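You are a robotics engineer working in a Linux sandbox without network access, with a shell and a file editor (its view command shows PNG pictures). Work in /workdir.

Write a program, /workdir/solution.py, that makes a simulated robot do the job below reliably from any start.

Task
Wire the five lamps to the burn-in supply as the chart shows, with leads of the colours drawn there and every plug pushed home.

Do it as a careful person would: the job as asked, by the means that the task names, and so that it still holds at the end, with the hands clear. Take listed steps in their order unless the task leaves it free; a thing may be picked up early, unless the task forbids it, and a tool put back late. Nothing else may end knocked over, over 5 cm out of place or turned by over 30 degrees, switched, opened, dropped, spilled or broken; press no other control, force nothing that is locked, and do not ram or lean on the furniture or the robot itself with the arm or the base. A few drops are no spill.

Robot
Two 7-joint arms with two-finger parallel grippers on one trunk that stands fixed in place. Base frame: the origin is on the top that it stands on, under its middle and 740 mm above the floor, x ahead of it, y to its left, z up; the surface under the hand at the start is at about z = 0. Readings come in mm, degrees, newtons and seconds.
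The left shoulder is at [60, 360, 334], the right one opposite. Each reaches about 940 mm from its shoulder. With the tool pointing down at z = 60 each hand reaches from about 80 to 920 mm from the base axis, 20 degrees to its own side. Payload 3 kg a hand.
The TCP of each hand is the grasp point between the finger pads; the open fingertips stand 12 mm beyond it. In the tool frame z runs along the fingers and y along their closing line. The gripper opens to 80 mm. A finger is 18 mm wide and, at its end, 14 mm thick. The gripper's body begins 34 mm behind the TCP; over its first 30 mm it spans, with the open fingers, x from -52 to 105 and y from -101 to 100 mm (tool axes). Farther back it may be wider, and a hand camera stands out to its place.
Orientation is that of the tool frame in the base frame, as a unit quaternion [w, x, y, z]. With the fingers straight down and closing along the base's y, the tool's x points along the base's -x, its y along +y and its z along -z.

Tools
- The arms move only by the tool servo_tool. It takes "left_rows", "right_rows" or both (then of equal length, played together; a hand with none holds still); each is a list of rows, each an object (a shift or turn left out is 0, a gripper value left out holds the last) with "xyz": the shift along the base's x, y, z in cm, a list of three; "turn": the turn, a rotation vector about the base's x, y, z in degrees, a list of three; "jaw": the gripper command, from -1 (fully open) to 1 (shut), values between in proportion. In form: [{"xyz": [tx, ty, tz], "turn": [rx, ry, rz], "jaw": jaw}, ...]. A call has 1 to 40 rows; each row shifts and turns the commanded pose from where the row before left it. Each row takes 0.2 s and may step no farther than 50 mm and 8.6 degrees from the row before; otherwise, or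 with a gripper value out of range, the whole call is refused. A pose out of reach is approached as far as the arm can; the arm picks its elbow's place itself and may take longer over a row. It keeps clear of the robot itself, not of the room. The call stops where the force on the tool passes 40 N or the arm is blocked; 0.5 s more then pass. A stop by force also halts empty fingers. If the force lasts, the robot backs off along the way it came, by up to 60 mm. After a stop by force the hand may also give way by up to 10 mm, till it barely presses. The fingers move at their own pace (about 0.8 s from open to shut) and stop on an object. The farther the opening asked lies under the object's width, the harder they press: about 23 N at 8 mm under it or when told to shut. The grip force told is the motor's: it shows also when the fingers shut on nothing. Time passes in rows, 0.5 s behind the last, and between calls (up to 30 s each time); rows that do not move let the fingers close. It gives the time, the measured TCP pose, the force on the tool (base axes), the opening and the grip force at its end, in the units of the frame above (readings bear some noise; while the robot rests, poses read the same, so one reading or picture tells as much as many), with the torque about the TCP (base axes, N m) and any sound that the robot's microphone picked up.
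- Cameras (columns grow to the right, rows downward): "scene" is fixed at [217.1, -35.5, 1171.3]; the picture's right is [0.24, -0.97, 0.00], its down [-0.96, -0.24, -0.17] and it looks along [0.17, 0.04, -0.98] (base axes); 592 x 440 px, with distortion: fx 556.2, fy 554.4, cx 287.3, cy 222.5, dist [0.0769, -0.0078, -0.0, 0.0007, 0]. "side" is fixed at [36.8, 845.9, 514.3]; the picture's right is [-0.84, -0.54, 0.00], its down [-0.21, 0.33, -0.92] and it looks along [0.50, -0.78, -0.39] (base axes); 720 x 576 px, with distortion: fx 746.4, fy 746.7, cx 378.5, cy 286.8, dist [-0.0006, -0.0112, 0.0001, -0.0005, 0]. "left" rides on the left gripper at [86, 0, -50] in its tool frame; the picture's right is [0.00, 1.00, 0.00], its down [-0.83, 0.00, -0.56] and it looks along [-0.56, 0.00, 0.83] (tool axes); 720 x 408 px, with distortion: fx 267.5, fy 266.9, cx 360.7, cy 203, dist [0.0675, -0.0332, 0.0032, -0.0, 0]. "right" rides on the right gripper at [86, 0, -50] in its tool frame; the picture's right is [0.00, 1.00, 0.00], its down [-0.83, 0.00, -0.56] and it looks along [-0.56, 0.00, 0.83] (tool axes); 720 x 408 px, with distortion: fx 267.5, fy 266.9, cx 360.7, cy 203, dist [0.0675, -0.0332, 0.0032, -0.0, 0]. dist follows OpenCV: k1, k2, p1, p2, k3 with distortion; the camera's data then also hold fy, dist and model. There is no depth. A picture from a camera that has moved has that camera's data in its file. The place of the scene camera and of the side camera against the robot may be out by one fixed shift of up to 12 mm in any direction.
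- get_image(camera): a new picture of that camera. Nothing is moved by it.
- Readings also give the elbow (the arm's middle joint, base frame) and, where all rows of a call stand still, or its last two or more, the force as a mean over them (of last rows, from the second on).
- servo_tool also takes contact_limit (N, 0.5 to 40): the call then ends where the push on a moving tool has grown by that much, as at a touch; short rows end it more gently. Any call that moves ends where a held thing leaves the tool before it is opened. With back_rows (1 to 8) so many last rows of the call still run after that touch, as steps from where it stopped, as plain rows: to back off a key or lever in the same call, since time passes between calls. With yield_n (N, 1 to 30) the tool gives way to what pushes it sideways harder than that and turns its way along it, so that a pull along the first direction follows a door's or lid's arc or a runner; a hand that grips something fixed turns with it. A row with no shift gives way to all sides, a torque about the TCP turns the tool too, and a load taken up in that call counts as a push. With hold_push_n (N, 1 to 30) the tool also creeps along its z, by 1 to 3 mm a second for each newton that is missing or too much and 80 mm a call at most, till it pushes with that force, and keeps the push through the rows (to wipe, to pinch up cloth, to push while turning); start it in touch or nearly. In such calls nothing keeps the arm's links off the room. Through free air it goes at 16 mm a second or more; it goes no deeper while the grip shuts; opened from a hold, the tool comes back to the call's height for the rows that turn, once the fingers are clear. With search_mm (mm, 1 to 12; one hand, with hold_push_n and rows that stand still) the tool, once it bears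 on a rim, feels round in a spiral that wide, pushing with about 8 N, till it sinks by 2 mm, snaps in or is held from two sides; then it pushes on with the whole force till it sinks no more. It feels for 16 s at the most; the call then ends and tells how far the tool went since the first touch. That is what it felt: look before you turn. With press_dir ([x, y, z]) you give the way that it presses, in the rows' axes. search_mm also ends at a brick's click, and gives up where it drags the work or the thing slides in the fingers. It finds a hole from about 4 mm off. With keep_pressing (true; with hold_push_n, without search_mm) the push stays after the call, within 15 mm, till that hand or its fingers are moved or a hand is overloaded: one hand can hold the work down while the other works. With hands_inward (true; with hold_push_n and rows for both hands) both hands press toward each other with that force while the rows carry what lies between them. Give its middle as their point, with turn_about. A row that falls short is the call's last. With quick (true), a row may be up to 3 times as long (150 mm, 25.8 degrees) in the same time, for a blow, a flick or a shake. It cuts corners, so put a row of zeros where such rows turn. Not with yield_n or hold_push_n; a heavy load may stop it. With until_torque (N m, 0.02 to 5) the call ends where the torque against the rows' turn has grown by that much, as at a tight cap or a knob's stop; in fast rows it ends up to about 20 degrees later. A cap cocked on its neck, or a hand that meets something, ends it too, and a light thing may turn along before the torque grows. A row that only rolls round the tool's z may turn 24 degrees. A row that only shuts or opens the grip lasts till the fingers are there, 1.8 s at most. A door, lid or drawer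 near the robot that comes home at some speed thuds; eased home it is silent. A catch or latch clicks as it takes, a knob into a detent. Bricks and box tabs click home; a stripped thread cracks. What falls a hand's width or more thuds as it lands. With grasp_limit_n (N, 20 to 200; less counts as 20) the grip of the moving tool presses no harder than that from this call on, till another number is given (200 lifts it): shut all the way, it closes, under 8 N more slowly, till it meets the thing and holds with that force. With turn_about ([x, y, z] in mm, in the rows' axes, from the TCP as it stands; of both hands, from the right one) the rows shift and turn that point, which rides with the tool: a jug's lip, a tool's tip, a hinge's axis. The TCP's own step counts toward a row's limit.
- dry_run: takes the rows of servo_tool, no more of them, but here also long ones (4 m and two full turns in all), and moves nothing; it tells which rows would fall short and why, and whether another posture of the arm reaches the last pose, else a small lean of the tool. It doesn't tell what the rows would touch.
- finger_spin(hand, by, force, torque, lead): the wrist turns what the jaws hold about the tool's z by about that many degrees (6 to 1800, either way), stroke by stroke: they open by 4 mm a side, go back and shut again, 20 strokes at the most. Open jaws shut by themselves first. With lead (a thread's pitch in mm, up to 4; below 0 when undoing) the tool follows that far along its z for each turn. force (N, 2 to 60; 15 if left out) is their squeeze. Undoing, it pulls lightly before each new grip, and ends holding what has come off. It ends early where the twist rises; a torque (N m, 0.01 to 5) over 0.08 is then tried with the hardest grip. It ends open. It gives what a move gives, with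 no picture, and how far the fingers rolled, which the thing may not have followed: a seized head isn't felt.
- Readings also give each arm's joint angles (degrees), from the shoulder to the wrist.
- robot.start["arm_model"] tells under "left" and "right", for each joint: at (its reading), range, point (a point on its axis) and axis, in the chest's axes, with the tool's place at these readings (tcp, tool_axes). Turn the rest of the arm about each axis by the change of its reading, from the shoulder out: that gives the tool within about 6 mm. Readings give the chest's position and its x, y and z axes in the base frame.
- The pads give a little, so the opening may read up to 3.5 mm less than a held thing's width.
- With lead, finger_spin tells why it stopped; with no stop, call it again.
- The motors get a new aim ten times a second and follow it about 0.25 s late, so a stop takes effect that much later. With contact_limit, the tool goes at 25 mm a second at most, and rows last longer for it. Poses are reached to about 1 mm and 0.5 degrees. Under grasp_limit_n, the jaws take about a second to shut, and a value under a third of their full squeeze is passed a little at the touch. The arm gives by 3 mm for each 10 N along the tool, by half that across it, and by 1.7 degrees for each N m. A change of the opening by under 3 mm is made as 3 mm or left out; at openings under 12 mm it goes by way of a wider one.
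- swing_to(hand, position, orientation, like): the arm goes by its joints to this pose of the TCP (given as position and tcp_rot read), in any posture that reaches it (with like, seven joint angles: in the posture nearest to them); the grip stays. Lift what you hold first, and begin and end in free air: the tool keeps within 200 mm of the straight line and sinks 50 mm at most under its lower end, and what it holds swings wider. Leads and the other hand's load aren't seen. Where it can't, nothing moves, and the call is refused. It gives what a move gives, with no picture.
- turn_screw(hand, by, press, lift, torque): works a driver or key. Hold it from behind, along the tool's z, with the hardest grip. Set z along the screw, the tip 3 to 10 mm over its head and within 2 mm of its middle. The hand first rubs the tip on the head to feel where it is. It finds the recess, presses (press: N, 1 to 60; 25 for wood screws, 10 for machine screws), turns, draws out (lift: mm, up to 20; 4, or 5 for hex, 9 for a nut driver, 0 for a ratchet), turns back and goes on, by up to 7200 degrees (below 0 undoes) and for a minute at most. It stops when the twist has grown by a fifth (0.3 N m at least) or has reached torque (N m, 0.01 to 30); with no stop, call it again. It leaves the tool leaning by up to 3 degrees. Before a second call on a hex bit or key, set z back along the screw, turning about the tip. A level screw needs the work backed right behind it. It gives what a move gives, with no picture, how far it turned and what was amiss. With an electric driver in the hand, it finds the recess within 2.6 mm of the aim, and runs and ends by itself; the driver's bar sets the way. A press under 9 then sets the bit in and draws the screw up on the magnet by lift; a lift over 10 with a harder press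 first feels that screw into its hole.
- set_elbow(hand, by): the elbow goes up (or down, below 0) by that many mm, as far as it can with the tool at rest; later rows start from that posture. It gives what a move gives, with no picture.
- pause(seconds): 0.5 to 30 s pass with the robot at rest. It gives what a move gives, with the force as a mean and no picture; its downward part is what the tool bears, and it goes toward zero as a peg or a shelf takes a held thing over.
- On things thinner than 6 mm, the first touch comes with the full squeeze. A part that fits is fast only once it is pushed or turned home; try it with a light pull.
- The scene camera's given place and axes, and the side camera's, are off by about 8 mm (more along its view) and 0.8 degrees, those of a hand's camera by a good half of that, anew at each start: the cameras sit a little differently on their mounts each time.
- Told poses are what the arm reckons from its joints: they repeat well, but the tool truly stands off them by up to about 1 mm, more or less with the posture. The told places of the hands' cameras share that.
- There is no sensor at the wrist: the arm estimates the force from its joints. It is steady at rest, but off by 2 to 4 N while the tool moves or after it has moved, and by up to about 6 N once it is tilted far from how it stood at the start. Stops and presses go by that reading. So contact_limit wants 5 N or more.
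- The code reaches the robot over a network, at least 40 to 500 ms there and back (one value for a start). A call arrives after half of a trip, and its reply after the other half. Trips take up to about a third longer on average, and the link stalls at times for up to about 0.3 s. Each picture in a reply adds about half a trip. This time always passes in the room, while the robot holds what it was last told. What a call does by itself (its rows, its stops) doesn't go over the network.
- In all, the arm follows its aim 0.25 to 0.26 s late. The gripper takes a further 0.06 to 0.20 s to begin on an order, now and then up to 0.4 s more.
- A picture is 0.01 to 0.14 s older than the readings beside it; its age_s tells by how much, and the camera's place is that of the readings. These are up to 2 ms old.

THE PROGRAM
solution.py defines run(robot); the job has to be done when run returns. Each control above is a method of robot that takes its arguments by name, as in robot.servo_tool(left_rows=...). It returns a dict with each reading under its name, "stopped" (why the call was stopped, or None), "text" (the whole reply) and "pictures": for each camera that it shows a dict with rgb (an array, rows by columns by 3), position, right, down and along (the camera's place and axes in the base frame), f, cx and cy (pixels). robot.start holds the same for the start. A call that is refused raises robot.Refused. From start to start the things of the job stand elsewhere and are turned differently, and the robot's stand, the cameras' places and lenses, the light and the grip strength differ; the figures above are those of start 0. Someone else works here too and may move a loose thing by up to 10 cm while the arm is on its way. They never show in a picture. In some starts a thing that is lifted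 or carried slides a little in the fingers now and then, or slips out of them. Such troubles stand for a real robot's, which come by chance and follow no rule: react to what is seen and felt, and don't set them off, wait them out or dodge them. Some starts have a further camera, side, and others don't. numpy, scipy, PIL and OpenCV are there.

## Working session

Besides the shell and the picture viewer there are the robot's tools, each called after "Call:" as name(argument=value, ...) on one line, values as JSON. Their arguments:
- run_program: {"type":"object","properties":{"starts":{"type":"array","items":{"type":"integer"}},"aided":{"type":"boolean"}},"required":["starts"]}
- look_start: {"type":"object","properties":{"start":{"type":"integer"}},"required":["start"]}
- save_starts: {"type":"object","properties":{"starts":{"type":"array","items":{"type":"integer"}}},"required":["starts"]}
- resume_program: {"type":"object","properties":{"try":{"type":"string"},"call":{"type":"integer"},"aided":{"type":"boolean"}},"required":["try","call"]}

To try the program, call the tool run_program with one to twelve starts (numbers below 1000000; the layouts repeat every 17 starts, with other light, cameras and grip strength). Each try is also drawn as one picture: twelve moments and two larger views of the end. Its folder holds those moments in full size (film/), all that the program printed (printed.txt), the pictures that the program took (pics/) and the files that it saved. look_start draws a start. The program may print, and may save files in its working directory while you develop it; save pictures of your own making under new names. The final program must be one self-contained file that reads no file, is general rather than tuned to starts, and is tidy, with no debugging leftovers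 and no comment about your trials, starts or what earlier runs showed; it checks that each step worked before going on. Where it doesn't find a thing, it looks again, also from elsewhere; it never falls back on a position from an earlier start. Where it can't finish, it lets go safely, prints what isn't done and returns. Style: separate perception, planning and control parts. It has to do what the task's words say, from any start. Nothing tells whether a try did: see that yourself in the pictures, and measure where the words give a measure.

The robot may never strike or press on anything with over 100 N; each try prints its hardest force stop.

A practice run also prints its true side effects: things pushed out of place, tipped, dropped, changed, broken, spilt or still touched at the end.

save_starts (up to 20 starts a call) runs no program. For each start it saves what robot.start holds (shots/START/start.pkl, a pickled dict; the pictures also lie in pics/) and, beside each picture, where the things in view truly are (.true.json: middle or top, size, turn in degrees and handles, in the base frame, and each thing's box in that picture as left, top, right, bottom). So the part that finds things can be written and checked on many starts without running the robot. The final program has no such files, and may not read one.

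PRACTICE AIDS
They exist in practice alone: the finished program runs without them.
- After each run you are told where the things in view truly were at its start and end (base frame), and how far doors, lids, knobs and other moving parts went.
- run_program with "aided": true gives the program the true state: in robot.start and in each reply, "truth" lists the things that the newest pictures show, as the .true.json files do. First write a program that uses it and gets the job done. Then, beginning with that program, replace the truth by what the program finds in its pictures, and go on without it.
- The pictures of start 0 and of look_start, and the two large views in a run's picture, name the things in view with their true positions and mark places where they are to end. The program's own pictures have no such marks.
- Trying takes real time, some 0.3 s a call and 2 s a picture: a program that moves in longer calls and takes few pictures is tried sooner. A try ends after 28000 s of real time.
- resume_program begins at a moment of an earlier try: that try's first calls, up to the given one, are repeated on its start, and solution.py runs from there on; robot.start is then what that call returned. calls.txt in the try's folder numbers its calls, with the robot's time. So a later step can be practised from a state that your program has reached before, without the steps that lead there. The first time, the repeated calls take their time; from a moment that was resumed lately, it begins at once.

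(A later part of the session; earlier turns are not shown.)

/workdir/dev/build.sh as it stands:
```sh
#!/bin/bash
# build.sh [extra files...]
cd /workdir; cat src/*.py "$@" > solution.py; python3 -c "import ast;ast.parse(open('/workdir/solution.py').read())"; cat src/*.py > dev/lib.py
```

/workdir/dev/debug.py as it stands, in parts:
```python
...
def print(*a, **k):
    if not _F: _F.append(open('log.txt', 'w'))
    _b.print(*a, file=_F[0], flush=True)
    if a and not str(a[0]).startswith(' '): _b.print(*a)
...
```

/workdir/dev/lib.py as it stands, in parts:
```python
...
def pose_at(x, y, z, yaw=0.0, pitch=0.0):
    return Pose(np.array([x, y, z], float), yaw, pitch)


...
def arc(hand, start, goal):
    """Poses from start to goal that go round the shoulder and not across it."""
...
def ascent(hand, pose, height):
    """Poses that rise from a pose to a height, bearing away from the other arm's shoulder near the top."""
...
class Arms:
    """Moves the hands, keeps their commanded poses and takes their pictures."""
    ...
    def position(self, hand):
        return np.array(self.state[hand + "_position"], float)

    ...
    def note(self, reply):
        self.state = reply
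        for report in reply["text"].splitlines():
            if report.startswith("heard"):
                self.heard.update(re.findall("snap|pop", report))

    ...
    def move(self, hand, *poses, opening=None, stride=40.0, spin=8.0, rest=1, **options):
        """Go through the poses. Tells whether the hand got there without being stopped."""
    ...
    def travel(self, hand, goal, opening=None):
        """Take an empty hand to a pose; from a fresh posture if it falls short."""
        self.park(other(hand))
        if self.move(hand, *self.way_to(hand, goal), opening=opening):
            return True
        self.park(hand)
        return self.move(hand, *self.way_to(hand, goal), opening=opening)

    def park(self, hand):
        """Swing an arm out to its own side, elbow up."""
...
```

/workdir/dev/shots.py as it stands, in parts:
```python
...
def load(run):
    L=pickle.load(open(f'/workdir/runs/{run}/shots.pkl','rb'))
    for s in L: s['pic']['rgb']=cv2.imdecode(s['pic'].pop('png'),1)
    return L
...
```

```bash
cd /workdir; cat dev/t16.py; for r in 019_start18 020_start21 021_start27; do echo == $r; grep -v -E "image|dry| swing" runs/$r/log.txt | sed -E 's/j=\[[^]]*\]//; s/stops so far.*//' | awk '/reseat/{s=/supply/} s' | awk '/reseat/{print; next} {match($0,/p=\[[^]]*\]/); split(substr($0,RSTART+3,RLENGTH-4),a,","); if (a[3]<60) print}' | cut -c1-140; done; cd dev; python3 t16.py 018_start18 'orange plug' '(366,-180,40)' | tail -12;  python3 t16.py 019_start18 'orange plug' '(366,-180,40)'
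```

```text
from replay import *; import sys
L=load(sys.argv[1]); name=sys.argv[2]; near=np.array(eval(sys.argv[3])); last=None
for s in L:
    for t in s['truth'] or []:
        if t['name']==name and np.linalg.norm(np.array(t['centre'])-near)<8:
            k=(tuple(np.round(t['centre'],1)),round(t['yaw']))
            if k!=last: print(s['n'],k, {a:b for a,b in t.items() if a not in('centre','yaw','name','size','box')} if last is None else '')
            last=k
== 019_start18
 reseat ('red', 'supply')
  #5 servo r t=989 p=[358.1, 77.3, 52.3] F=[2.5, 0.5, 2.2] w=27.5 
  #6 servo r t=992 p=[358.1, 77.8, 47.1] F=[0.7, 0.8, 2.0] w=27.5 
  #7 servo r t=993 p=[357.5, 78.8, 47.1] F=[0.6, 3.3, 2.6] w=13.0 
  #8 servo r t=995 p=[358.0, 79.1, 46.9] F=[-22.4, -2.3, 5.4] w=13.0 
  #9 servo r t=997 p=[357.8, 79.1, 46.9] F=[1.5, 1.5, 2.1] w=28.0 
 reseat ('orange', 'supply')
  #16 servo l t=1019 p=[357.9, -181.8, 54.7] F=[-3.5, 1.3, 7.2] w=27.8 
  #17 servo l t=1021 p=[357.2, -181.3, 50.2] F=[-3.7, 2.7, 8.6] w=28.0 
  #18 servo l t=1023 p=[356.3, -182.0, 53.2] F=[-7.9, 3.5, 16.0] w=6.0 
  #19 servo l t=1026 p=[355.1, -182.7, 56.3] F=[-2.8, -1.2, 0.1] w=28.2 
 reseat ('green', 'supply')
  #25 servo r t=1045 p=[357.0, -52.3, 52.6] F=[1.7, 1.0, 2.2] w=28.0 
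  #26 servo r t=1048 p=[356.9, -52.3, 48.2] F=[2.2, 1.7, 2.5] w=28.0 
  #27 servo r t=1054 p=[356.2, -50.1, 48.1] F=[2.3, 7.3, 2.4] w=14.0 
  #28 servo r t=1056 p=[356.6, -50.4, 47.4] F=[-22.5, 1.5, 6.0] w=14.2 
  #29 servo r t=1058 p=[355.9, -49.8, 47.9] F=[1.5, 0.6, 2.7] w=28.2 
 reseat ('blue', 'supply')
  #35 servo l t=1076 p=[359.1, 15.4, 52.6] F=[-2.5, -2.3, 3.2] w=28.2 
  #36 servo l t=1078 p=[359.2, 14.6, 48.0] F=[-3.1, -2.0, 3.3] w=28.2 
  #37 servo l t=1080 p=[359.0, 14.7, 47.9] F=[-3.5, -1.7, 2.7] w=13.0 
  #38 servo l t=1082 p=[359.1, 14.7, 48.1] F=[-23.2, 2.6, 5.8] w=13.0 
  #39 servo l t=1084 p=[358.9, 14.8, 48.2] F=[-2.8, -1.6, 3.1] w=28.0 
 reseat ('black', 'supply')
  #43 servo l t=1093 p=[359.3, -115.2, 52.5] F=[-2.7, -1.5, 3.2] w=28.0 
  #44 servo l t=1095 p=[359.2, -116.4, 47.8] F=[-3.4, -2.0, 2.9] w=28.0 
  #45 servo l t=1097 p=[359.2, -115.2, 47.5] F=[-4.1, 0.9, 2.5] w=13.0 
  #46 servo l t=1099 p=[359.5, -115.1, 47.6] F=[-22.9, 5.5, 6.9] w=13.0 
  #47 servo l t=1101 p=[359.4, -115.0, 47.7] F=[-3.1, -1.7, 2.8] w=28.0 
== 020_start21
 reseat ('red', 'supply')
  #5 servo r t=1102 p=[356.5, 80.8, 52.2] F=[-1.2, 0.7, -0.8] w=28.3 
  #6 servo r t=1104 p=[356.7, 80.7, 47.9] F=[-0.5, 1.6, 0.3] w=28.3 
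  #7 servo r t=1106 p=[356.6, 80.3, 46.8] F=[-1.6, -0.7, 0.1] w=13.3 
  #8 servo r t=1108 p=[356.7, 80.2, 47.0] F=[-21.8, -5.8, 0.2] w=13.3 
  #9 servo r t=1110 p=[356.7, 80.2, 47.0] F=[-0.8, 2.1, -0.4] w=28.3 
 reseat ('orange', 'supply')
  #16 servo l t=1131 p=[358.2, -178.8, 54.9] F=[-0.9, 1.5, 7.8] w=28.3 
  #17 servo l t=1133 p=[358.4, -179.2, 51.1] F=[1.0, 2.0, 10.7] w=28.0 
  #18 servo l t=1135 p=[358.6, -179.0, 50.8] F=[0.5, 3.5, 10.4] w=13.6 
  #19 servo l t=1137 p=[359.4, -179.8, 51.3] F=[-22.0, 9.8, 16.4] w=13.6 
  #20 servo l t=1140 p=[359.5, -179.2, 53.2] F=[0.1, -0.6, 2.5] w=28.3 
 reseat ('green', 'supply')
  #26 servo r t=1158 p=[356.7, -49.2, 52.8] F=[-0.4, 1.7, 0.8] w=28.3 
  #27 servo r t=1160 p=[357.3, -48.8, 47.7] F=[-0.3, 1.4, -0.6] w=28.3 
  #28 servo r t=1162 p=[357.3, -49.0, 47.7] F=[-0.9, 0.4, -1.0] w=12.9 
  #29 servo r t=1164 p=[357.5, -49.1, 47.8] F=[-22.2, -3.8, 2.7] w=12.9 
  #30 servo r t=1166 p=[357.4, -49.2, 47.8] F=[-0.4, 1.5, -1.3] w=28.0 
 reseat ('blue', 'supply')
  #36 servo l t=1184 p=[357.9, 15.9, 52.1] F=[0.7, -1.0, 3.3] w=28.3 
  #37 servo l t=1186 p=[357.6, 15.7, 47.1] F=[0.5, -0.5, 2.6] w=28.3 
  #38 servo l t=1188 p=[357.4, 15.0, 47.2] F=[-2.4, -1.4, 1.8] w=12.9 
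  #39 servo l t=1190 p=[357.7, 14.9, 47.2] F=[-22.1, 1.4, 5.2] w=12.9 
  #40 servo l t=1193 p=[357.6, 14.8, 47.2] F=[0.4, -0.3, 2.0] w=28.0 
 reseat ('black', 'supply')
  #44 servo l t=1202 p=[358.3, -116.9, 58.4] F=[1.1, -2.8, 6.2] w=28.0  stopped in row 2 (left hand): the force on the tool changed by as mu
  #45 servo l t=1204 p=[358.6, -117.1, 57.6] F=[0.6, -3.9, 6.1] w=28.3  stopped in row 8 (left hand): the force on the tool changed by as mu
  #46 servo l t=1205 p=[358.5, -116.1, 58.4] F=[0.8, -2.5, 4.7] w=28.0 
== 021_start27
 reseat ('black', 'supply')
  #5 servo l t=1045 p=[357.4, -114.7, 52.1] F=[1.5, -1.5, -0.9] w=28.2 
  #6 servo l t=1048 p=[357.2, -115.0, 47.8] F=[1.0, -1.2, -0.3] w=28.2 
  #7 servo l t=1049 p=[356.7, -116.2, 48.0] F=[-0.5, -3.6, -0.3] w=13.2 
  #8 servo l t=1051 p=[357.2, -116.6, 47.7] F=[-22.1, 0.0, 2.0] w=13.2 
  #9 servo l t=1054 p=[357.1, -116.6, 47.7] F=[0.6, -1.0, -0.4] w=28.2 
 reseat ('red', 'supply')
  #16 servo r t=1075 p=[359.4, 78.4, 58.5] F=[-2.1, 0.9, 0.1] w=28.3  stopped in row 2 (right hand): the force on the tool changed by as muc
  #17 servo r t=1078 p=[358.9, 77.7, 55.4] F=[-2.8, -1.6, 0.6] w=27.9  stopped in row 8 (right hand): the force on the tool changed by as mu
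  #18 servo r t=1079 p=[358.2, 78.2, 56.3] F=[-2.5, -1.7, -0.5] w=28.1 
  #19 servo r t=1086 p=[358.6, 78.6, 58.8] F=[-4.4, -4.0, 3.7] w=4.6 
 reseat ('orange', 'supply')
  #27 servo l t=1110 p=[357.4, -180.0, 52.5] F=[2.0, -0.6, -0.2] w=28.2 
  #28 servo l t=1112 p=[357.1, -180.4, 48.1] F=[2.5, -0.9, 0.7] w=28.2 
  #29 servo l t=1114 p=[356.5, -181.6, 47.4] F=[1.0, -3.3, 0.4] w=13.1 
  #30 servo l t=1116 p=[357.0, -181.9, 47.2] F=[-21.6, 2.6, 3.7] w=13.2 
  #31 servo l t=1118 p=[356.8, -181.9, 47.2] F=[1.7, -0.5, 0.3] w=28.2 
 reseat ('green', 'supply')
  #37 servo r t=1138 p=[358.0, -51.4, 52.3] F=[-1.7, 0.9, -1.2] w=27.6 
  #38 servo r t=1140 p=[358.0, -51.3, 47.6] F=[-3.2, 1.2, 0.0] w=27.6 
  #39 servo r t=1146 p=[357.4, -50.2, 47.7] F=[-4.4, 3.7, 0.1] w=14.4 
  #40 servo r t=1148 p=[357.8, -50.4, 47.5] F=[-22.2, -1.1, 2.2] w=14.5 
  #41 servo r t=1150 p=[357.6, -50.3, 47.5] F=[-3.3, 0.1, -1.0] w=28.5 
 reseat ('blue', 'supply')
  #47 servo l t=1169 p=[358.3, 15.5, 52.1] F=[0.2, -1.0, 0.9] w=28.1 
  #48 servo l t=1172 p=[357.9, 16.0, 48.0] F=[0.4, -0.8, 0.7] w=28.1 
  #49 servo l t=1174 p=[357.1, 13.9, 46.8] F=[0.3, -5.8, 1.0] w=13.3 
  #50 servo l t=1176 p=[357.5, 13.4, 46.9] F=[-22.1, -3.1, 1.3] w=13.2 
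  #51 servo l t=1178 p=[357.4, 13.4, 46.9] F=[1.6, -0.7, 0.6] w=28.2 
 reseat ('black', 'supply')
  #55 servo l t=1188 p=[357.6, -114.8, 52.6] F=[0.9, -0.7, 0.5] w=28.2 
  #56 servo l t=1190 p=[357.3, -115.1, 47.4] F=[1.4, -0.8, 0.9] w=28.2 
  #57 servo l t=1192 p=[356.5, -116.5, 47.4] F=[-0.5, -4.1, 0.8] w=13.2 
  #58 servo l t=1194 p=[357.0, -116.9, 47.2] F=[-21.4, 1.0, 4.2] w=13.2 
  #59 servo l t=1196 p=[356.9, -116.9, 47.2] F=[0.9, -0.6, 1.3] w=28.2 
165 ((366.0, -180.0, 40.0), -90) {'tilt': 90, 'foot_top_z': [33.0, 47.0]}
393 ((365.0, -180.0, 41.0), -91) 
479 ((365.0, -179.0, 40.0), -78) 
564 ((365.0, -180.0, 40.0), -78) 
2 ((366.0, -180.0, 40.0), -90) {'tilt': 90, 'foot_top_z': [33.0, 47.0]}
```

```bash
cd /workdir; grep -n -E "^ (tow|connect)|dry" runs/018_start26/log.txt | sed -n 14,50p | cut -c1-220; cd dev; python3 maps.py 018_start26 5 14 3 2.4
```

```text
202: connect Hold(colour='black', hand='left', pose=Pose(xyz=array([361.8, 312.2,  14.5]), yaw=7.824161341917252, pitch=0.0), opening=28.0, cost=0.8919243895722846, place=array([363.7, 312.4,   7. ]), yaw=7.8241613419172
228:  #197 dry every row is in reach
229: connect Hold(colour='black', hand='left', pose=Pose(xyz=array([154. ,  30.4,  14.5]), yaw=-138.40771474235584, pitch=0.0), opening=32.0, cost=2.014576082725236, place=array([152.8,  28.8,   7. ]), yaw=-126.407714742
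256:  #221 dry every row is in reach
257: connect Hold(colour='black', hand='right', pose=Pose(xyz=array([199.1,  90.2,  14.5]), yaw=78.80207711443359, pitch=0.0), opening=28.0, cost=3.316653355360655, place=array([199.5,  92.1,   7. ]), yaw=78.802077114433
287:  #246 dry every row is in reach
288: tow Hold(colour='orange', hand='right', pose=Pose(xyz=array([ 441.7, -489.4,   14.5]), yaw=8.01946449152295, pitch=0.0), opening=28.0, cost=0.5948508398183909, place=array([ 443.7, -489.1,    7. ]), yaw=8.0194644915
311:  #267 dry every row is in reach
312: connect Hold(colour='orange', hand='left', pose=Pose(xyz=array([450. , 196.1,  14.5]), yaw=29.02214002781881, pitch=0.0), opening=28.0, cost=0.729899881316316, place=array([451.8, 197.1,   7. ]), yaw=29.022140027818
337:  #289 dry every row is in reach
338: connect Hold(colour='orange', hand='left', pose=Pose(xyz=array([452.2, 195.5,  14.5]), yaw=30.259800478891872, pitch=0.0), opening=28.0, cost=3.8332651169999554, place=array([453.9, 196.5,   7. ]), yaw=30.2598004788
363:  #311 dry every row is in reach
364: tow Hold(colour='orange', hand='left', pose=Pose(xyz=array([391.2, 171.2,  13. ]), yaw=6.806557032252822, pitch=0.0), opening=28.0, cost=1.6099999999999999, place=array([391.2, 171.2,   7. ]), yaw=6.80655703225284, 
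385:  #330 dry every row is in reach
386: connect Hold(colour='orange', hand='left', pose=Pose(xyz=array([383.8, 295.2,  14.5]), yaw=93.02104667921472, pitch=0.0), opening=28.0, cost=1.5184432474917333, place=array([383.7, 297.2,   7. ]), yaw=93.02104667921
411:  #352 dry every row is in reach
412: tow Hold(colour='orange', hand='left', pose=Pose(xyz=array([382.9, 234.2,  13. ]), yaw=-115.08002463640369, pitch=0.0), opening=28.0, cost=1.6099999999999999, place=array([382.9, 234.2,   7. ]), yaw=244.919975363596
435:  #372 dry every row is in reach
436: connect Hold(colour='orange', hand='left', pose=Pose(xyz=array([398.7, 277.8,  14.5]), yaw=66.90922517573203, pitch=0.0), opening=28.0, cost=1.1266278171642008, place=array([399.5, 279.7,   7. ]), yaw=66.90922517573
462:  #395 dry every row is in reach
463: tow Hold(colour='orange', hand='left', pose=Pose(xyz=array([372.1, 218.6,  13. ]), yaw=53.59414299465443, pitch=0.0), opening=28.0, cost=1.6099999999999999, place=array([372.1, 218.6,   7. ]), yaw=53.59414299465445,
484:  #414 dry every row is in reach
485: tow Hold(colour='orange', hand='left', pose=Pose(xyz=array([359.5, 237.5,  13. ]), yaw=-156.55087715739845, pitch=0.0), opening=28.0, cost=1.6181357753757994, place=array([359.5, 237.5,   7. ]), yaw=203.449122842601
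506:  #433 dry every row is in reach
507: tow Hold(colour='orange', hand='left', pose=Pose(xyz=array([359.6, 223.7,  13. ]), yaw=24.34004802614963, pitch=0.0), opening=28.0, cost=1.686906985541973, place=array([359.6, 223.7,   7. ]), yaw=24.340048026149617,
528:  #452 dry every row is in reach
529: connect Hold(colour='orange', hand='left', pose=Pose(xyz=array([357.6, 296.7,  14.5]), yaw=-15.716105146918245, pitch=0.0), opening=28.0, cost=1.0058735453956826, place=array([359.5, 296.2,   7. ]), yaw=-15.71610514
554:  #474 dry every row is in reach
555: tow Hold(colour='orange', hand='right', pose=Pose(xyz=array([314.7, 323.5,  13. ]), yaw=204.2686758616036, pitch=0.0), opening=28.0, cost=2.0999235900777604, place=array([314.7, 323.5,   7. ]), yaw=204.2686758616036
577:  #494 dry every row is in reach
578: connect Hold(colour='orange', hand='left', pose=Pose(xyz=array([352.8, 211.1,  14.5]), yaw=70.2563177132622, pitch=0.0), opening=32.0, cost=2.4642253256896716, place=array([353.1, 213.1,   7. ]), yaw=82.256317713262
604:  #517 dry every row is in reach
605: tow Hold(colour='orange', hand='left', pose=Pose(xyz=array([357. , 152.7,  13. ]), yaw=-105.9889488875437, pitch=0.0), opening=28.0, cost=1.49, place=array([357. , 152.7,   7. ]), yaw=254.0110511124563, plug=None, a
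628:  #537 dry right hand would fall short: row 17, 18, 19, 20 (row 17: the arm would meet the other arm; short by 19.0 mm and 1.0 degrees; another posture of the arm reaches the last p
629:  #538 dry every row is in reach
630: tow Hold(colour='orange', hand='right', pose=Pose(xyz=array([221. , -21.1,  14.7]), yaw=40.961418057753335, pitch=-15.0), opening=28.0, cost=3.3942181379980902, place=array([217.5, -24.2,   7. ]), yaw=40.96141805775
644:  #549 dry every row is in reach
```

View /workdir/v/a.png

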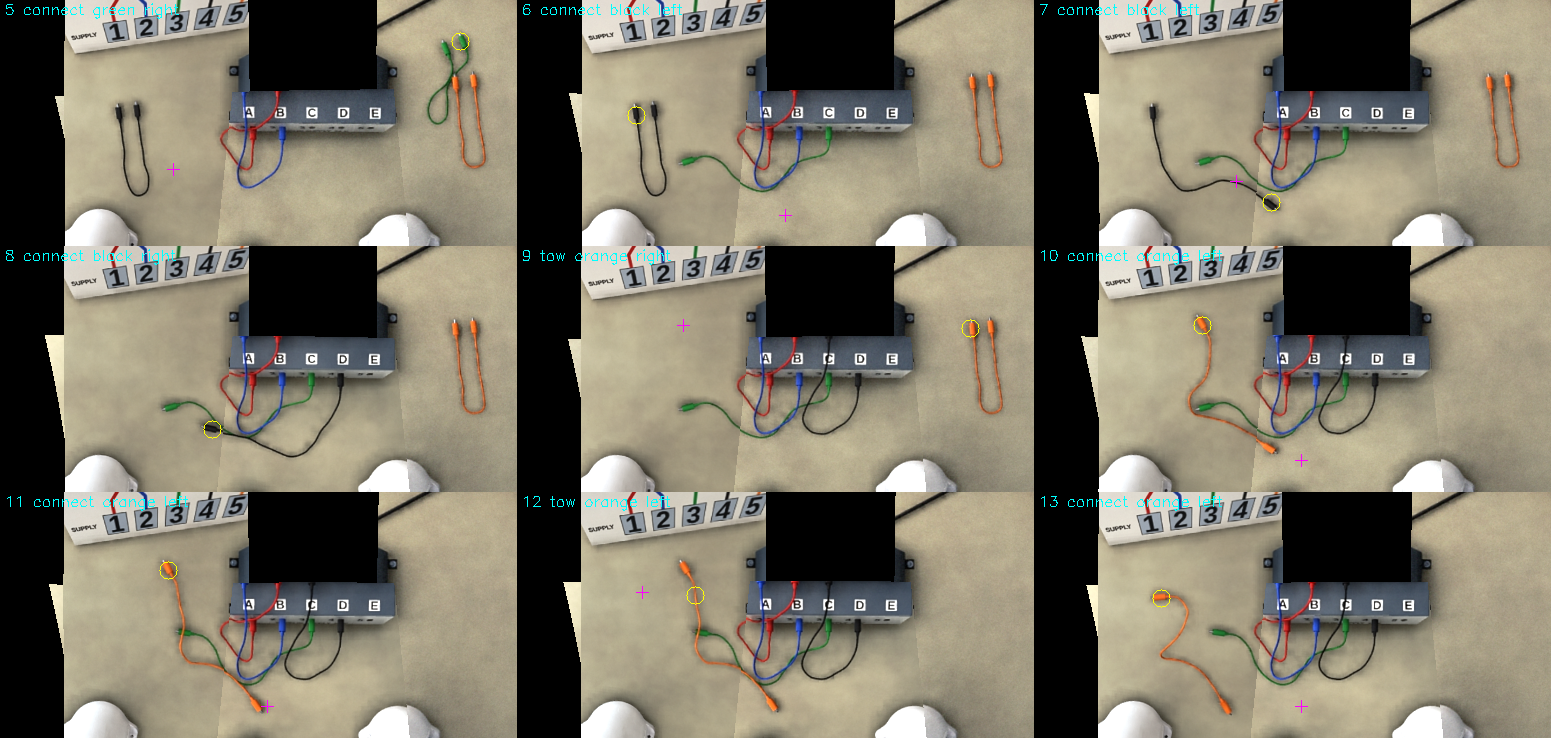

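```bash
cd /workdir; python3 - <<'EOF'
import re,glob
for s in range(17):
    for r in sorted(glob.glob(f'runs/*_start{s}')+glob.glob(f'runs/*_start{s+17}'))[::-1]:
        try: t=open(r+'/log.txt').read()
        except: continue
        m=re.findall(r"servo (\w) t=\d+ p=\[([-0-9.]+), ([-0-9.]+), (4\d\.\d)\].*snap",t)
        if len(m)>=4: print(s,r,[(h,round(float(x)),round(float(y))) for h,x,y,z in m][:5]); break
EOF
cat > dev/x_reach.py <<'EOF'

def run(robot):
    arms = Arms(robot)
    def rep(tag, h, ok): print(tag, ok, arms.position(h), [round(j) for j in arms.state[h + "_joint angles"]], arms.state[h + "_elbow"], re.findall(r"\(row \d+: ([^;]*);", arms.state["text"]))
    for y in (-280, -215):
        h = "right"
        for via in ((430, -540), (300, -60), (470, -500)):
            arms.travel(h, pose_at(*via, 440), opening=13)
            down = pose_at(*via, 360); over = pose_at(288, y, 107.5)
            rep("R over %s" % (via,), h, arms.move(h, down, *arc(h, down, over), contact_limit=12))
            rep("  stand", h, arms.move(h, pose_at(288, y, 47.5), contact_limit=12))
            rep("  seat", h, arms.move(h, pose_at(314, y, 47.5), contact_limit=12, stride=5))
            rep("  back", h, arms.move(h, pose_at(299, y, 47.5), pose_at(299, y, 107.5), stride=20))
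            arms.park(h)
    h = "left"
    for via in ((180, -42), (290, 54)):
        arms.travel(h, pose_at(450, 196, 130), opening=13)
        a = pose_at(450, 196, 440); b = pose_at(*via, 440); down = pose_at(*via, 360); over = pose_at(288, -280, 107.5)
        ok = arms.move(h, a, *arc(h, a, b), down, *arc(h, down, over), contact_limit=12); rep("L over %s" % (via,), h, ok)
        for by in (150, -300):
            if not ok:
                arms.note(robot.set_elbow(hand=h, by=by)); rep("  elbow", h, None)
                ok = arms.move(h, over, contact_limit=12); rep("  over", h, ok)
        rep("  stand", h, arms.move(h, pose_at(288, -280, 47.5), contact_limit=12))
        rep("  seat", h, arms.move(h, pose_at(314, -280, 47.5), contact_limit=12, stride=5))
        rep("  back", h, arms.move(h, pose_at(299, -280, 47.5), pose_at(299, -280, 107.5), stride=20))
        arms.park(h)
EOF
sed -i 's/print(tag, ok,/print("." + tag, ok,/' dev/x_reach.py; dev/build.sh dev/x_reach.py dev/debug.py
```

```text
0 runs/015_start17 [('r', 364, 80), ('r', 365, 15), ('l', 358, -115), ('r', 366, -50), ('r', 365, -180)]
1 runs/018_start18 [('r', 367, 79), ('l', 366, 15), ('r', 364, -181), ('l', 366, -115), ('r', 366, -51)]
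2 runs/015_start19 [('l', 364, -164), ('r', 366, -100), ('r', 364, -230), ('l', 364, -35), ('l', 365, 30)]
3 runs/018_start20 [('r', 366, -51), ('r', 366, -181), ('l', 365, -115), ('r', 366, 14), ('l', 367, 80)]
4 runs/018_start21 [('r', 364, 80), ('l', 366, 15), ('l', 365, -116), ('r', 366, -50), ('r', 364, -180)]
5 runs/018_start22 [('r', 314, 80), ('l', 315, 15), ('r', 316, -50), ('l', 315, -115), ('r', 315, -180)]
6 runs/018_start23 [('l', 365, -116), ('r', 365, -50), ('r', 366, -180), ('l', 370, 80), ('l', 366, 15)]
7 runs/018_start24 [('l', 360, 80), ('l', 366, 15), ('l', 364, -50), ('r', 366, -180), ('l', 364, -115)]
8 runs/018_start25 [('l', 363, 80), ('l', 365, 15), ('l', 362, -115), ('r', 364, -50), ('r', 364, -180)]
9 runs/018_start26 [('l', 314, -85), ('l', 316, -20), ('r', 315, -150), ('l', 314, -215)]
10 runs/018_start27 [('l', 363, -182), ('l', 364, -116), ('r', 365, -50), ('l', 366, 78), ('l', 365, 13)]
11 runs/015_start28 [('r', 316, -179), ('l', 311, -116), ('r', 316, -49), ('r', 316, 81), ('r', 315, 16)]
12 runs/015_start29 [('r', 364, 80), ('l', 366, 15), ('l', 365, -115), ('r', 366, -50), ('r', 363, -180)]
13 runs/015_start30 [('l', 366, -65), ('r', 364, 0), ('l', 365, 65), ('l', 365, 130)]
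14 runs/015_start31 [('l', 364, 65), ('l', 366, 130), ('l', 364, -65), ('r', 365, 0), ('r', 364, -130)]
15 runs/013_start15 [('l', 315, -214), ('l', 316, -85), ('r', 313, -149), ('l', 316, -280), ('r', 315, -20)]
16 runs/015_start33 [('l', 363, -80), ('l', 364, -15), ('r', 364, 50), ('r', 363, 180)]
```

Call:
run_program(starts=[26], aided=true)

```text
start 26: the program ran to its end; ended at 349 s after 65 calls; force stops 0; side effects: none; picture: runs/022_start26/film.png
truly, at the start (base frame, mm): red lead middle [311.0, 131.0, 3.0]; red plug middle [429.0, 106.0, 7.0], turned -112.0 degrees; red plug middle [412.0, 66.0, 7.0], turned -112.0 degrees; blue lead middle [253.0, 204.0, 3.0]; blue plug middle [369.0, 231.0, 7.0], turned -87.0 degrees; blue plug middle [372.0, 188.0, 7.0], turned -90.0 degrees; green lead middle [429.0, -466.0, 3.0]; green plug middle [525.0, -466.0, 7.0], turned -68.0 degrees; green plug middle [542.0, -506.0, 7.0], turned -68.0 degrees; black lead middle [252.0, 275.0, 3.0]; black plug middle [366.0, 314.0, 7.0], turned -82.0 degrees; black plug middle [372.0, 270.0, 7.0], turned -82.0 degrees; orange lead middle [329.0, -526.0, 3.0]; orange plug middle [444.0, -489.0, 7.0], turned -83.0 degrees; orange plug middle [449.0, -533.0, 7.0], turned -83.0 degrees; wiring chart middle [636.0, 228.0, 133.0], turned -81.0 degrees
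truly, at the end (base frame, mm): red lead middle [311.0, 131.0, 3.0]; red plug middle [429.0, 106.0, 7.0], turned -112.0 degrees; red plug middle [412.0, 66.0, 7.0], turned -112.0 degrees; blue lead middle [253.0, 204.0, 3.0]; blue plug middle [369.0, 231.0, 7.0], turned -87.0 degrees; blue plug middle [372.0, 188.0, 7.0], turned -90.0 degrees; green lead middle [429.0, -466.0, 3.0]; green plug middle [525.0, -466.0, 7.0], turned -68.0 degrees; green plug middle [542.0, -506.0, 7.0], turned -68.0 degrees; black lead middle [252.0, 275.0, 3.0]; black plug middle [366.0, 314.0, 7.0], turned -82.0 degrees; black plug middle [372.0, 270.0, 7.0], turned -82.0 degrees; orange lead middle [329.0, -526.0, 3.0]; orange plug middle [444.0, -489.0, 7.0], turned -83.0 degrees; orange plug middle [449.0, -533.0, 7.0], turned -83.0 degrees
0, 107, 164, 93, 47, -28] [-48.1, -112.9, 518.9] []
.  back True [ 297.5 -215.3  105.9] [-30, -50, 86, 171, 79, 51, -18] [-105.0, -170.0, 543.2] []
.R over (470, -500) True [ 288.2 -215.5  108.3] [-20, -32, 74, 174, 65, 34, -10] [-48.9, -235.3, 615.1] []
.  stand True [ 288.3 -214.5   48.5] [-62, -20, 117, 168, 82, 19, -25] [55.8, -197.0, 617.3] []
.  seat True [ 314.2 -214.9   47.8] [-66, -24, 117, 164, 80, 22, -26] [60.9, -180.1, 607.0] []
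.  back True [ 298.6 -215.5  107.9] [-24, -30, 75, 172, 64, 33, -10] [-34.9, -230.0, 618.1] []
.L over (180, -42) False [ 272.4 -246.7  144. ] [-91, -31, 160, 106, 14, 45, 62] [92.9, 130.9, 563.9] ['the arm would meet the other arm']
.  elbow None [ 272.4 -246.7  144.2] [-91, -31, 160, 106, 14, 45, 62] [92.9, 130.9, 563.9] []
.  over False [ 272.4 -246.7  144.1] [-91, -31, 160, 106, 14, 45, 62] [92.9, 130.9, 563.9] ['the arm would meet the other arm']
.  elbow None [ 272.4 -246.7  144.2] [-91, -31, 160, 106, 14, 45, 62] [92.9, 130.9, 563.9] []
.  over False [ 272.4 -246.7  144.2] [-91, -31, 160, 106, 14, 45, 62] [92.9, 130.9, 563.9] ['the arm would meet the other arm']
.  stand False [ 272.4 -246.7  144.2] [-91, -31, 160, 106, 14, 45, 62] [92.9, 130.9, 563.9] ['the arm would meet the other arm']
.  seat False [ 274.2 -247.7  139.4] [-94, -31, 163, 106, 12, 45, 63] [100.2, 130.0, 563.0] ['the arm would meet the other arm']
.  back False [ 274.2 -247.7  139.5] [-94, -31, 163, 106, 12, 45, 63] [100.2, 130.0, 563.0] ['the arm would meet the other arm']
.L over (290, 54) False [ 295.8 -240.6  136.5] [-89, -33, 156, 105, 18, 46, 57] [90.1, 123.1, 557.0] ['the arm would meet the other arm']
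.  elbow None [ 295.8 -240.5  136.5] [-89, -33, 156, 105, 18, 46, 57] [90.1, 123.1, 557.0] []
.  over False [ 295.8 -240.5  136.5] [-89, -33, 156, 105, 18, 46, 57] [90.1, 123.1, 557.0] ['the arm would meet the other arm']
.  elbow None [ 295.8 -240.5  136.5] [-89, -33, 156, 105, 18, 46, 57] [90.1, 123.1, 557.0] []
.  over False [ 295.8 -240.5  136.5] [-89, -33, 156, 105, 18, 46, 57] [90.1, 123.1, 557.0] ['the arm would meet the other arm']
.  stand False [ 293.4 -255.4  104.9] [-96, -37, 164, 102, 15, 43, 60] [109.0, 110.0, 538.0] ['the arm would meet the other arm']
.  seat False [ 293.3 -255.3  104.7] [-96, -37, 164, 102, 15, 43, 60] [109.0, 110.0, 538.0] ['the arm would meet the other arm']
.  back False [ 293.3 -255.4  104.7] [-96, -37, 164, 102, 15, 43, 60] [109.0, 110.0, 538.0] ['the arm would meet the other arm']
real time 96 cpu 1
```

```bash
cd /workdir; grep "^\." runs/022_start26/log.txt | head -24; python3 - <<'EOF'
import pickle
s=pickle.load(open('/workdir/shots/'+sorted(__import__('os').listdir('/workdir/shots'))[0]+'/start.pkl','rb'))
for j in s['arm_model']['right']['joints'] if 'joints' in s['arm_model']['right'] else [s['arm_model']['right']]: print(j)
EOF
```

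```text
.R over (430, -540) False [ 313.5 -299.3  137.4] [-42, -78, 84, 174, 82, 78, -36] [-114.1, -94.0, 411.0] ["the arm would meet the robot's body"]
.  stand False [ 312.9 -298.7  135. ] [-42, -80, 85, 174, 84, 80, -36] [-115.0, -91.9, 396.7] ["the arm would meet the robot's body"]
.  seat False [ 314.2 -286.2   75.4] [-46, -70, 99, 171, 96, 69, -37] [-89.9, -84.9, 428.0] ["the arm would meet the robot's body"]
.  back False [ 299.9 -280.2   88.2] [-41, -61, 93, 174, 90, 61, -33] [-96.9, -116.0, 482.9] ['joint 4 at its end (1 is at the shoulder)']
.R over (300, -60) False [ 297.5 -259.   135.5] [-33, -97, 90, 174, 90, 97, -27] [-156.9, -119.1, 293.8] ['joint 2, 4 at its end (1 is at the shoulder)']
.  stand False [ 298.7 -260.7  125.7] [-34, -89, 90, 174, 90, 89, -27] [-158.0, -116.0, 338.0] ['joint 4 at its end (1 is at the shoulder)']
.  seat True [ 313.7 -279.3   47.8] [-39, -98, 112, 171, 113, 94, -30] [-133.9, -108.0, 260.8] []
.  back False [ 298.4 -279.9   65.2] [-36, -90, 108, 174, 108, 88, -30] [-147.8, -110.0, 307.1] ["the arm would meet the robot's body"]
.R over (470, -500) False [ 311.8 -292.7  133.9] [-41, -78, 85, 174, 83, 78, -34] [-120.0, -98.0, 410.0] ["the arm would meet the robot's body"]
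.  stand False [ 312.  -292.6  133.2] [-41, -79, 85, 174, 84, 79, -34] [-120.1, -96.1, 402.9] ["the arm would meet the robot's body"]
.  seat False [ 313.4 -282.9   67.6] [-47, -71, 102, 171, 98, 69, -36] [-90.0, -84.2, 423.1] ["the arm would meet the robot's body"]
.  back False [ 299.4 -280.    86.7] [-41, -60, 94, 174, 90, 60, -34] [-94.9, -117.1, 487.0] ['joint 4 at its end (1 is at the shoulder)']
.R over (430, -540) True [ 288.  -215.2  109.1] [-20, -32, 74, 174, 65, 34, -9] [-52.0, -235.0, 614.0] []
.  stand True [ 288.6 -214.6   49.1] [-61, -21, 116, 168, 82, 19, -24] [51.9, -194.9, 616.0] []
.  seat True [ 314.3 -215.    49. ] [-65, -25, 116, 165, 80, 22, -26] [56.8, -179.3, 605.9] []
.  back True [ 299.5 -214.4  109.1] [-24, -31, 76, 172, 64, 34, -10] [-40.0, -227.9, 615.9] []
.R over (300, -60) True [ 286.9 -215.8  106.7] [-26, -51, 85, 172, 79, 51, -16] [-119.1, -180.2, 540.1] []
.  stand True [ 287.6 -214.9   47.3] [-43, -48, 107, 168, 95, 45, -26] [-69.9, -131.1, 527.9] []
.  seat True [ 313.1 -215.8   46.4] [-49, -50, 107, 164, 93, 47, -28] [-48.1, -112.9, 518.9] []
.  back True [ 297.5 -215.3  105.9] [-30, -50, 86, 171, 79, 51, -18] [-105.0, -170.0, 543.2] []
.R over (470, -500) True [ 288.2 -215.5  108.3] [-20, -32, 74, 174, 65, 34, -10] [-48.9, -235.3, 615.1] []
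.  stand True [ 288.3 -214.5   48.5] [-62, -20, 117, 168, 82, 19, -25] [55.8, -197.0, 617.3] []
.  seat True [ 314.2 -214.9   47.8] [-66, -24, 117, 164, 80, 22, -26] [60.9, -180.1, 607.0] []
.  back True [ 298.6 -215.5  107.9] [-24, -30, 75, 172, 64, 33, -10] [-34.9, -230.0, 618.1] []
{'at': [10.5, 6.48, 5.02, 100.96, -0.48, 72.5, 15.64], 'range': [[-164.0, 164.0], [-99.0, 99.0], [-164.0, 164.0], [6.0, 174.0], [-164.0, 164.0], [-33.0, 179.0], [-209.0, 119.0]], 'point': [[60.0, -360.0, 0.0], [60.0, -360.0, 0.0], [95.1, -353.5, 314.0], [174.1, -331.5, 304.7], [550.8, -226.8, 268.5], [550.8, -226.8, 268.5], [635.7, -202.8, 161.6]], 'axis': [[0.0, 0.0, 1.0], [-0.1822, 0.9833, 0.0], [0.111, 0.0206, 0.9936], [-0.267, 0.9636, 0.0099], [0.9187, 0.2576, -0.2994], [-0.2694, 0.963, 0.0018], [0.0008, 0.0021, -1.0]], 'slides': [False, False, False, False, False, False, False], 'tcp': [635.8, -202.6, 61.6], 'tool_axes': [[-1.0, 0.0002, -0.0008], [0.0002, 1.0, 0.0021], [0.0008, 0.0021, -1.0]]}
```

```bash
cd /workdir; for r in runs/*_start15 runs/*_start9 runs/*_start32; do [ -f $r/log.txt ] && { echo $r; grep -B7 -E "p=\[31.\.., -2(79|80)\.., 4.\..\].*snap" $r/log.txt | cut -c1-200; }; done; grep -m2 "swing r" runs/022_start26/log.txt;  grep -m2 "swing l" runs/022_start26/log.txt
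```

```text
runs/006_start15
runs/008_start15
runs/013_start15
  #255 servo l t=782 p=[286.0, -278.9, 108.7] F=[-0.3, -0.3, 1.0] w=13.1 j=[52, 41, 21, 96, -19, 46, 82]
  #256 servo l t=784 p=[286.4, -278.8, 48.4] F=[-0.5, -0.9, 0.8] w=13.1 j=[54, 47, 19, 95, -21, 41, 83]
  #257 image left shot66
  #258 servo l t=786 p=[298.5, -278.4, 48.8] F=[-1.3, 0.4, -0.1] w=13.1 j=[53, 48, 19, 94, -21, 42, 82]
  #259 servo l t=794 p=[311.1, -279.5, 48.5] F=[-2.0, 0.7, -0.1] w=13.1 j=[53, 48, 18, 93, -21, 41, 81] the left tool went since the first touch: [2.7, 0.2, -0.4] stopped in row 3 (left hand): it sank
  #260 servo l t=796 p=[311.5, -279.8, 48.8] F=[-23.2, 7.4, 5.2] w=13.1 j=[52, 49, 19, 92, -20, 43, 80]
   pushed again 0
  #261 servo l t=798 p=[315.8, -279.7, 46.3] F=[-22.9, 7.9, 3.6] w=13.1 j=[57, 47, 14, 94, -26, 40, 85] heard: snap
runs/006_start9
runs/011_start9
  #202 servo l t=464 p=[451.2, 198.8, 15.6] F=[0.2, 0.3, 1.5] w=14.4 j=[-105, -34, 140, 143, 66, 23, 4]
  #203 image left shot46
  #204 servo l t=473 p=[273.8, -12.0, 310.4] F=[0.3, 0.0, -0.9] w=14.1 j=[-15, -52, 65, 139, 48, 76, 23]
  #205 servo l t=478 p=[285.3, -277.6, 108.9] F=[-0.5, 0.4, -0.4] w=14.1 j=[47, 42, 27, 97, -24, 47, 84]
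  #206 servo l t=480 p=[285.3, -277.6, 49.0] F=[0.1, 0.1, 0.3] w=14.1 j=[50, 48, 24, 95, -26, 42, 86]
  #207 image left shot47
  #208 servo l t=481 p=[297.1, -277.6, 49.1] F=[-0.8, 1.6, 0.5] w=14.1 j=[49, 49, 23, 94, -26, 43, 84]
  #209 servo l t=484 p=[314.0, -279.7, 48.7] F=[-1.9, 0.1, -0.7] w=14.1 j=[48, 50, 24, 92, -25, 43, 82] the left tool went since the first touch: [7.5, -0.2, 0.0] heard: snap stopped in row 3 (left ha
runs/012_start9
left Pose(xyz=array([ 309.1, -279.7,   50.4]), yaw=-0.34865155567605655, pitch=1.6031166416848408)
  #1 servo l t=332 p=[311.0, -279.9, 46.9] F=[-20.2, 5.8, 2.8] w=13.1 j=[54, 48, 18, 93, -30, 42, 88]
-7 Pose(xyz=array([ 311. , -279.9,   46.9]), yaw=-0.3653241427977605, pitch=-6.536548803822719) [-20.2, 5.8, 2.8] 13.1 None Counter()
  #2 servo l t=334 p=[314.7, -280.0, 44.3] F=[-20.0, 6.0, 3.0] w=13.1 j=[58, 47, 13, 95, -36, 39, 95] heard: snap
runs/013_start9
  #166 servo l t=465 p=[286.3, -278.0, 108.5] F=[0.9, 0.9, -0.9] w=13.1 j=[51, 41, 22, 97, -20, 46, 82]
  #167 servo l t=467 p=[286.3, -278.3, 48.4] F=[-0.3, -1.0, -0.4] w=13.1 j=[53, 47, 20, 95, -22, 41, 83]
  #168 image left shot43
  #169 servo l t=468 p=[298.8, -278.5, 49.1] F=[-0.9, 0.6, -1.0] w=13.1 j=[52, 48, 19, 94, -21, 42, 82]
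  #170 servo l t=475 p=[309.4, -280.3, 49.8] F=[-0.9, -0.6, -0.2] w=13.1 j=[51, 49, 20, 92, -20, 44, 80] the left tool went since the first touch: [1.8, -0.7, 0.4] stopped in row 3 (left hand): it san
  #171 servo l t=477 p=[309.7, -280.3, 49.3] F=[-22.7, 6.7, 4.2] w=13.1 j=[52, 49, 19, 92, -20, 44, 81]
   pushed again 0
  #172 servo l t=479 p=[314.1, -280.2, 46.2] F=[-22.7, 6.9, 3.5] w=13.1 j=[57, 47, 14, 94, -26, 40, 87] heard: snap
runs/014_start9
  #297 servo l t=833 p=[399.5, 202.5, 15.2] F=[-0.5, 0.1, 1.3] w=12.8 j=[-13, 25, 25, 152, -62, 12, 15]
  #298 image left shot70
  #299 servo l t=851 p=[398.9, 202.3, 440.5] F=[-0.2, 0.4, -2.1] w=12.8 j=[-22, -44, 35, 134, 23, 84, -54]
  #300 servo l t=860 p=[286.6, -278.3, 108.6] F=[-0.1, -0.1, -1.1] w=12.8 j=[50, 41, 24, 96, -21, 47, 82]
  #301 servo l t=861 p=[286.5, -278.4, 48.8] F=[0.2, 0.0, -0.5] w=12.8 j=[52, 48, 21, 94, -23, 42, 84]
  #302 image left shot71
  #303 servo l t=863 p=[298.1, -278.7, 48.6] F=[0.1, 0.4, -1.3] w=12.8 j=[51, 48, 21, 93, -23, 43, 82]
  #304 servo l t=867 p=[314.4, -279.9, 48.7] F=[-1.7, 0.5, -0.8] w=12.8 j=[50, 50, 21, 91, -22, 45, 80] the left tool went since the first touch: [7.4, -0.1, 0.3] heard: snap stopped in row 3 (left ha
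  #8 swing r t=35 p=[169.4, -769.8, 559.8] F=[1.2, -1.5, -0.8] w=12.9 j=[-73, -22, -2, 108, 0, 94, -44]
  #15 swing r t=72 p=[169.8, -770.2, 560.0] F=[-1.0, -0.8, 0.7] w=12.9 j=[-73, -22, -2, 108, -1, 94, -44]
  #1 swing l t=4 p=[169.5, 769.6, 559.9] F=[-0.1, 1.0, -0.4] w=79.9 j=[-72, -22, -2, 108, -1, 94, -44]
  #54 swing l t=285 p=[169.9, 769.6, 559.8] F=[-0.5, -0.2, -0.5] w=12.9 j=[-72, -22, -2, 108, -1, 94, -44]
```

```bash
cd /workdir; cat > dev/x_reach.py <<'EOF'

def run(robot):
    arms = Arms(robot)
    def rep(tag, h, ok): print("." + tag, ok, arms.position(h), [round(j) for j in arms.state[h + "_joint angles"]], arms.state[h + "_elbow"], round(arms.state["clock"]), re.findall(r"\(row \d+: ([^;]*);", arms.state["text"]))
    h = "left"
    for start, via in (((450, 196, 130, 29), (180, -42)), ((450, 196, 130, 29), (290, 54)), ((384, 295, 130, 93), (180, -42)), ((358, 297, 130, -16), (290, 54)), ((400, -480, 130, -40), (290, 54))):
        start = pose_at(*start)
        arms.travel(h, start, opening=13)
        rise = ascent(h, arms.aim[h], 440); b = pose_at(*via, 440); down = pose_at(*via, 360); over = pose_at(288, -280, 107.5)
        ok = arms.move(h, *rise, *arc(h, rise[-1], b), contact_limit=12); rep("L hang %s" % (via,), h, ok)
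        arms.note(robot.set_elbow(hand=h, by=300)); rep("  elbow", h, None)
        ok = arms.move(h, down, *arc(h, down, over), contact_limit=12); rep("  over", h, ok)
        rep("  stand", h, arms.move(h, pose_at(288, -280, 47.5), contact_limit=12))
        arms.park(h)
EOF
dev/build.sh dev/x_reach.py dev/debug.py
```

```text
(no output)
```

Call:
run_program(starts=[26], aided=true)

```text
start 26: the program ran to its end; ended at 340 s after 39 calls; force stops 0; side effects: none; picture: runs/023_start26/film.png
truly, at the start (base frame, mm): red lead middle [311.0, 131.0, 3.0]; red plug middle [429.0, 106.0, 7.0], turned -112.0 degrees; red plug middle [412.0, 66.0, 7.0], turned -112.0 degrees; blue lead middle [253.0, 204.0, 3.0]; blue plug middle [369.0, 231.0, 7.0], turned -87.0 degrees; blue plug middle [372.0, 188.0, 7.0], turned -90.0 degrees; green lead middle [429.0, -466.0, 3.0]; green plug middle [525.0, -466.0, 7.0], turned -68.0 degrees; green plug middle [542.0, -506.0, 7.0], turned -68.0 degrees; black lead middle [252.0, 275.0, 3.0]; black plug middle [366.0, 314.0, 7.0], turned -82.0 degrees; black plug middle [372.0, 270.0, 7.0], turned -82.0 degrees; orange lead middle [329.0, -526.0, 3.0]; orange plug middle [444.0, -489.0, 7.0], turned -83.0 degrees; orange plug middle [449.0, -533.0, 7.0], turned -83.0 degrees; wiring chart middle [636.0, 228.0, 133.0], turned -81.0 degrees
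truly, at the end (base frame, mm): red lead middle [311.0, 131.0, 3.0]; red plug middle [429.0, 106.0, 7.0], turned -112.0 degrees; red plug middle [412.0, 66.0, 7.0], turned -112.0 degrees; blue lead middle [253.0, 204.0, 3.0]; blue plug middle [369.0, 231.0, 7.0], turned -87.0 degrees; blue plug middle [372.0, 188.0, 7.0], turned -90.0 degrees; green lead middle [429.0, -466.0, 3.0]; green plug middle [525.0, -466.0, 7.0], turned -68.0 degrees; green plug middle [542.0, -506.0, 7.0], turned -68.0 degrees; black lead middle [252.0, 275.0, 3.0]; black plug middle [366.0, 314.0, 7.0], turned -82.0 degrees; black plug middle [372.0, 270.0, 7.0], turned -82.0 degrees; orange lead middle [329.0, -526.0, 3.0]; orange plug middle [444.0, -489.0, 7.0], turned -83.0 degrees; orange plug middle [449.0, -533.0, 7.0], turned -83.0 degrees
.L hang (180, -42) True [179.4 -41.8 440.3] [40, -29, 27, 128, 13, 78, 62] [-32.9, 390.0, 646.1] 36 []
.  elbow None [179.7 -41.8 440.3] [51, -27, 19, 129, 8, 77, 66] [-8.0, 401.1, 650.8] 38 []
.  over True [ 287.9 -278.8  107.8] [55, 40, 18, 96, -16, 46, 80] [192.1, 129.9, 524.9] 56 []
.  stand True [ 287.9 -279.4   47.9] [56, 47, 16, 95, -18, 41, 81] [198.9, 110.9, 493.0] 60 []
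.L hang (290, 54) True [289.2  53.9 440.9] [-14, -54, 46, 131, 36, 92, 18] [-141.1, 248.9, 566.1] 98 []
.  elbow None [289.7  54.1 441. ] [32, -34, 16, 134, 9, 79, 44] [-46.0, 400.0, 639.9] 100 []
.  over True [ 287.1 -279.8  108.5] [50, 41, 23, 96, -21, 47, 82] [203.9, 135.0, 521.1] 120 []
.  stand True [ 287.8 -279.9   48.9] [52, 48, 20, 94, -23, 42, 84] [211.0, 116.0, 490.2] 124 []
.L hang (180, -42) True [180.8 -41.7 441. ] [-10, -61, 53, 124, 45, 98, 32] [-177.1, 253.1, 531.0] 167 []
.  elbow None [181.  -41.7 440.8] [43, -28, 25, 128, 11, 78, 63] [-25.9, 392.0, 647.0] 169 []
.  over True [ 289.1 -279.4  108.5] [50, 42, 24, 96, -22, 47, 83] [206.0, 134.8, 520.0] 188 []
.  stand True [ 289.5 -279.    49.2] [52, 48, 21, 94, -24, 42, 84] [212.9, 117.0, 490.2] 191 []
.L hang (290, 54) True [288.9  53.9 440.6] [-25, -64, 49, 130, 43, 100, 10] [-148.0, 192.9, 522.9] 229 []
.  elbow None [289.1  54.1 440.5] [25, -35, 22, 134, 13, 80, 41] [-60.1, 382.9, 636.9] 231 []
.  over True [ 287.3 -280.1  108.8] [46, 43, 29, 95, -26, 48, 85] [219.2, 140.0, 515.8] 252 []
.  stand True [ 287.6 -279.9   48.9] [48, 49, 26, 94, -28, 43, 86] [226.1, 121.9, 485.0] 256 []
.L hang (290, 54) True [288.7  54.1 439.7] [-1, -45, 40, 132, 27, 86, 27] [-118.1, 305.0, 602.2] 303 []
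.  elbow None [288.9  54.2 439.9] [25, -35, 22, 134, 13, 80, 41] [-62.0, 382.1, 636.0] 305 []
.  over True [ 286.2 -280.2  107.7] [46, 43, 29, 96, -26, 48, 86] [219.0, 139.9, 516.0] 326 []
.  stand True [ 286.1 -280.3   48.4] [48, 49, 26, 94, -28, 43, 87] [224.9, 121.9, 484.9] 329 []
real time 93 cpu 1
```

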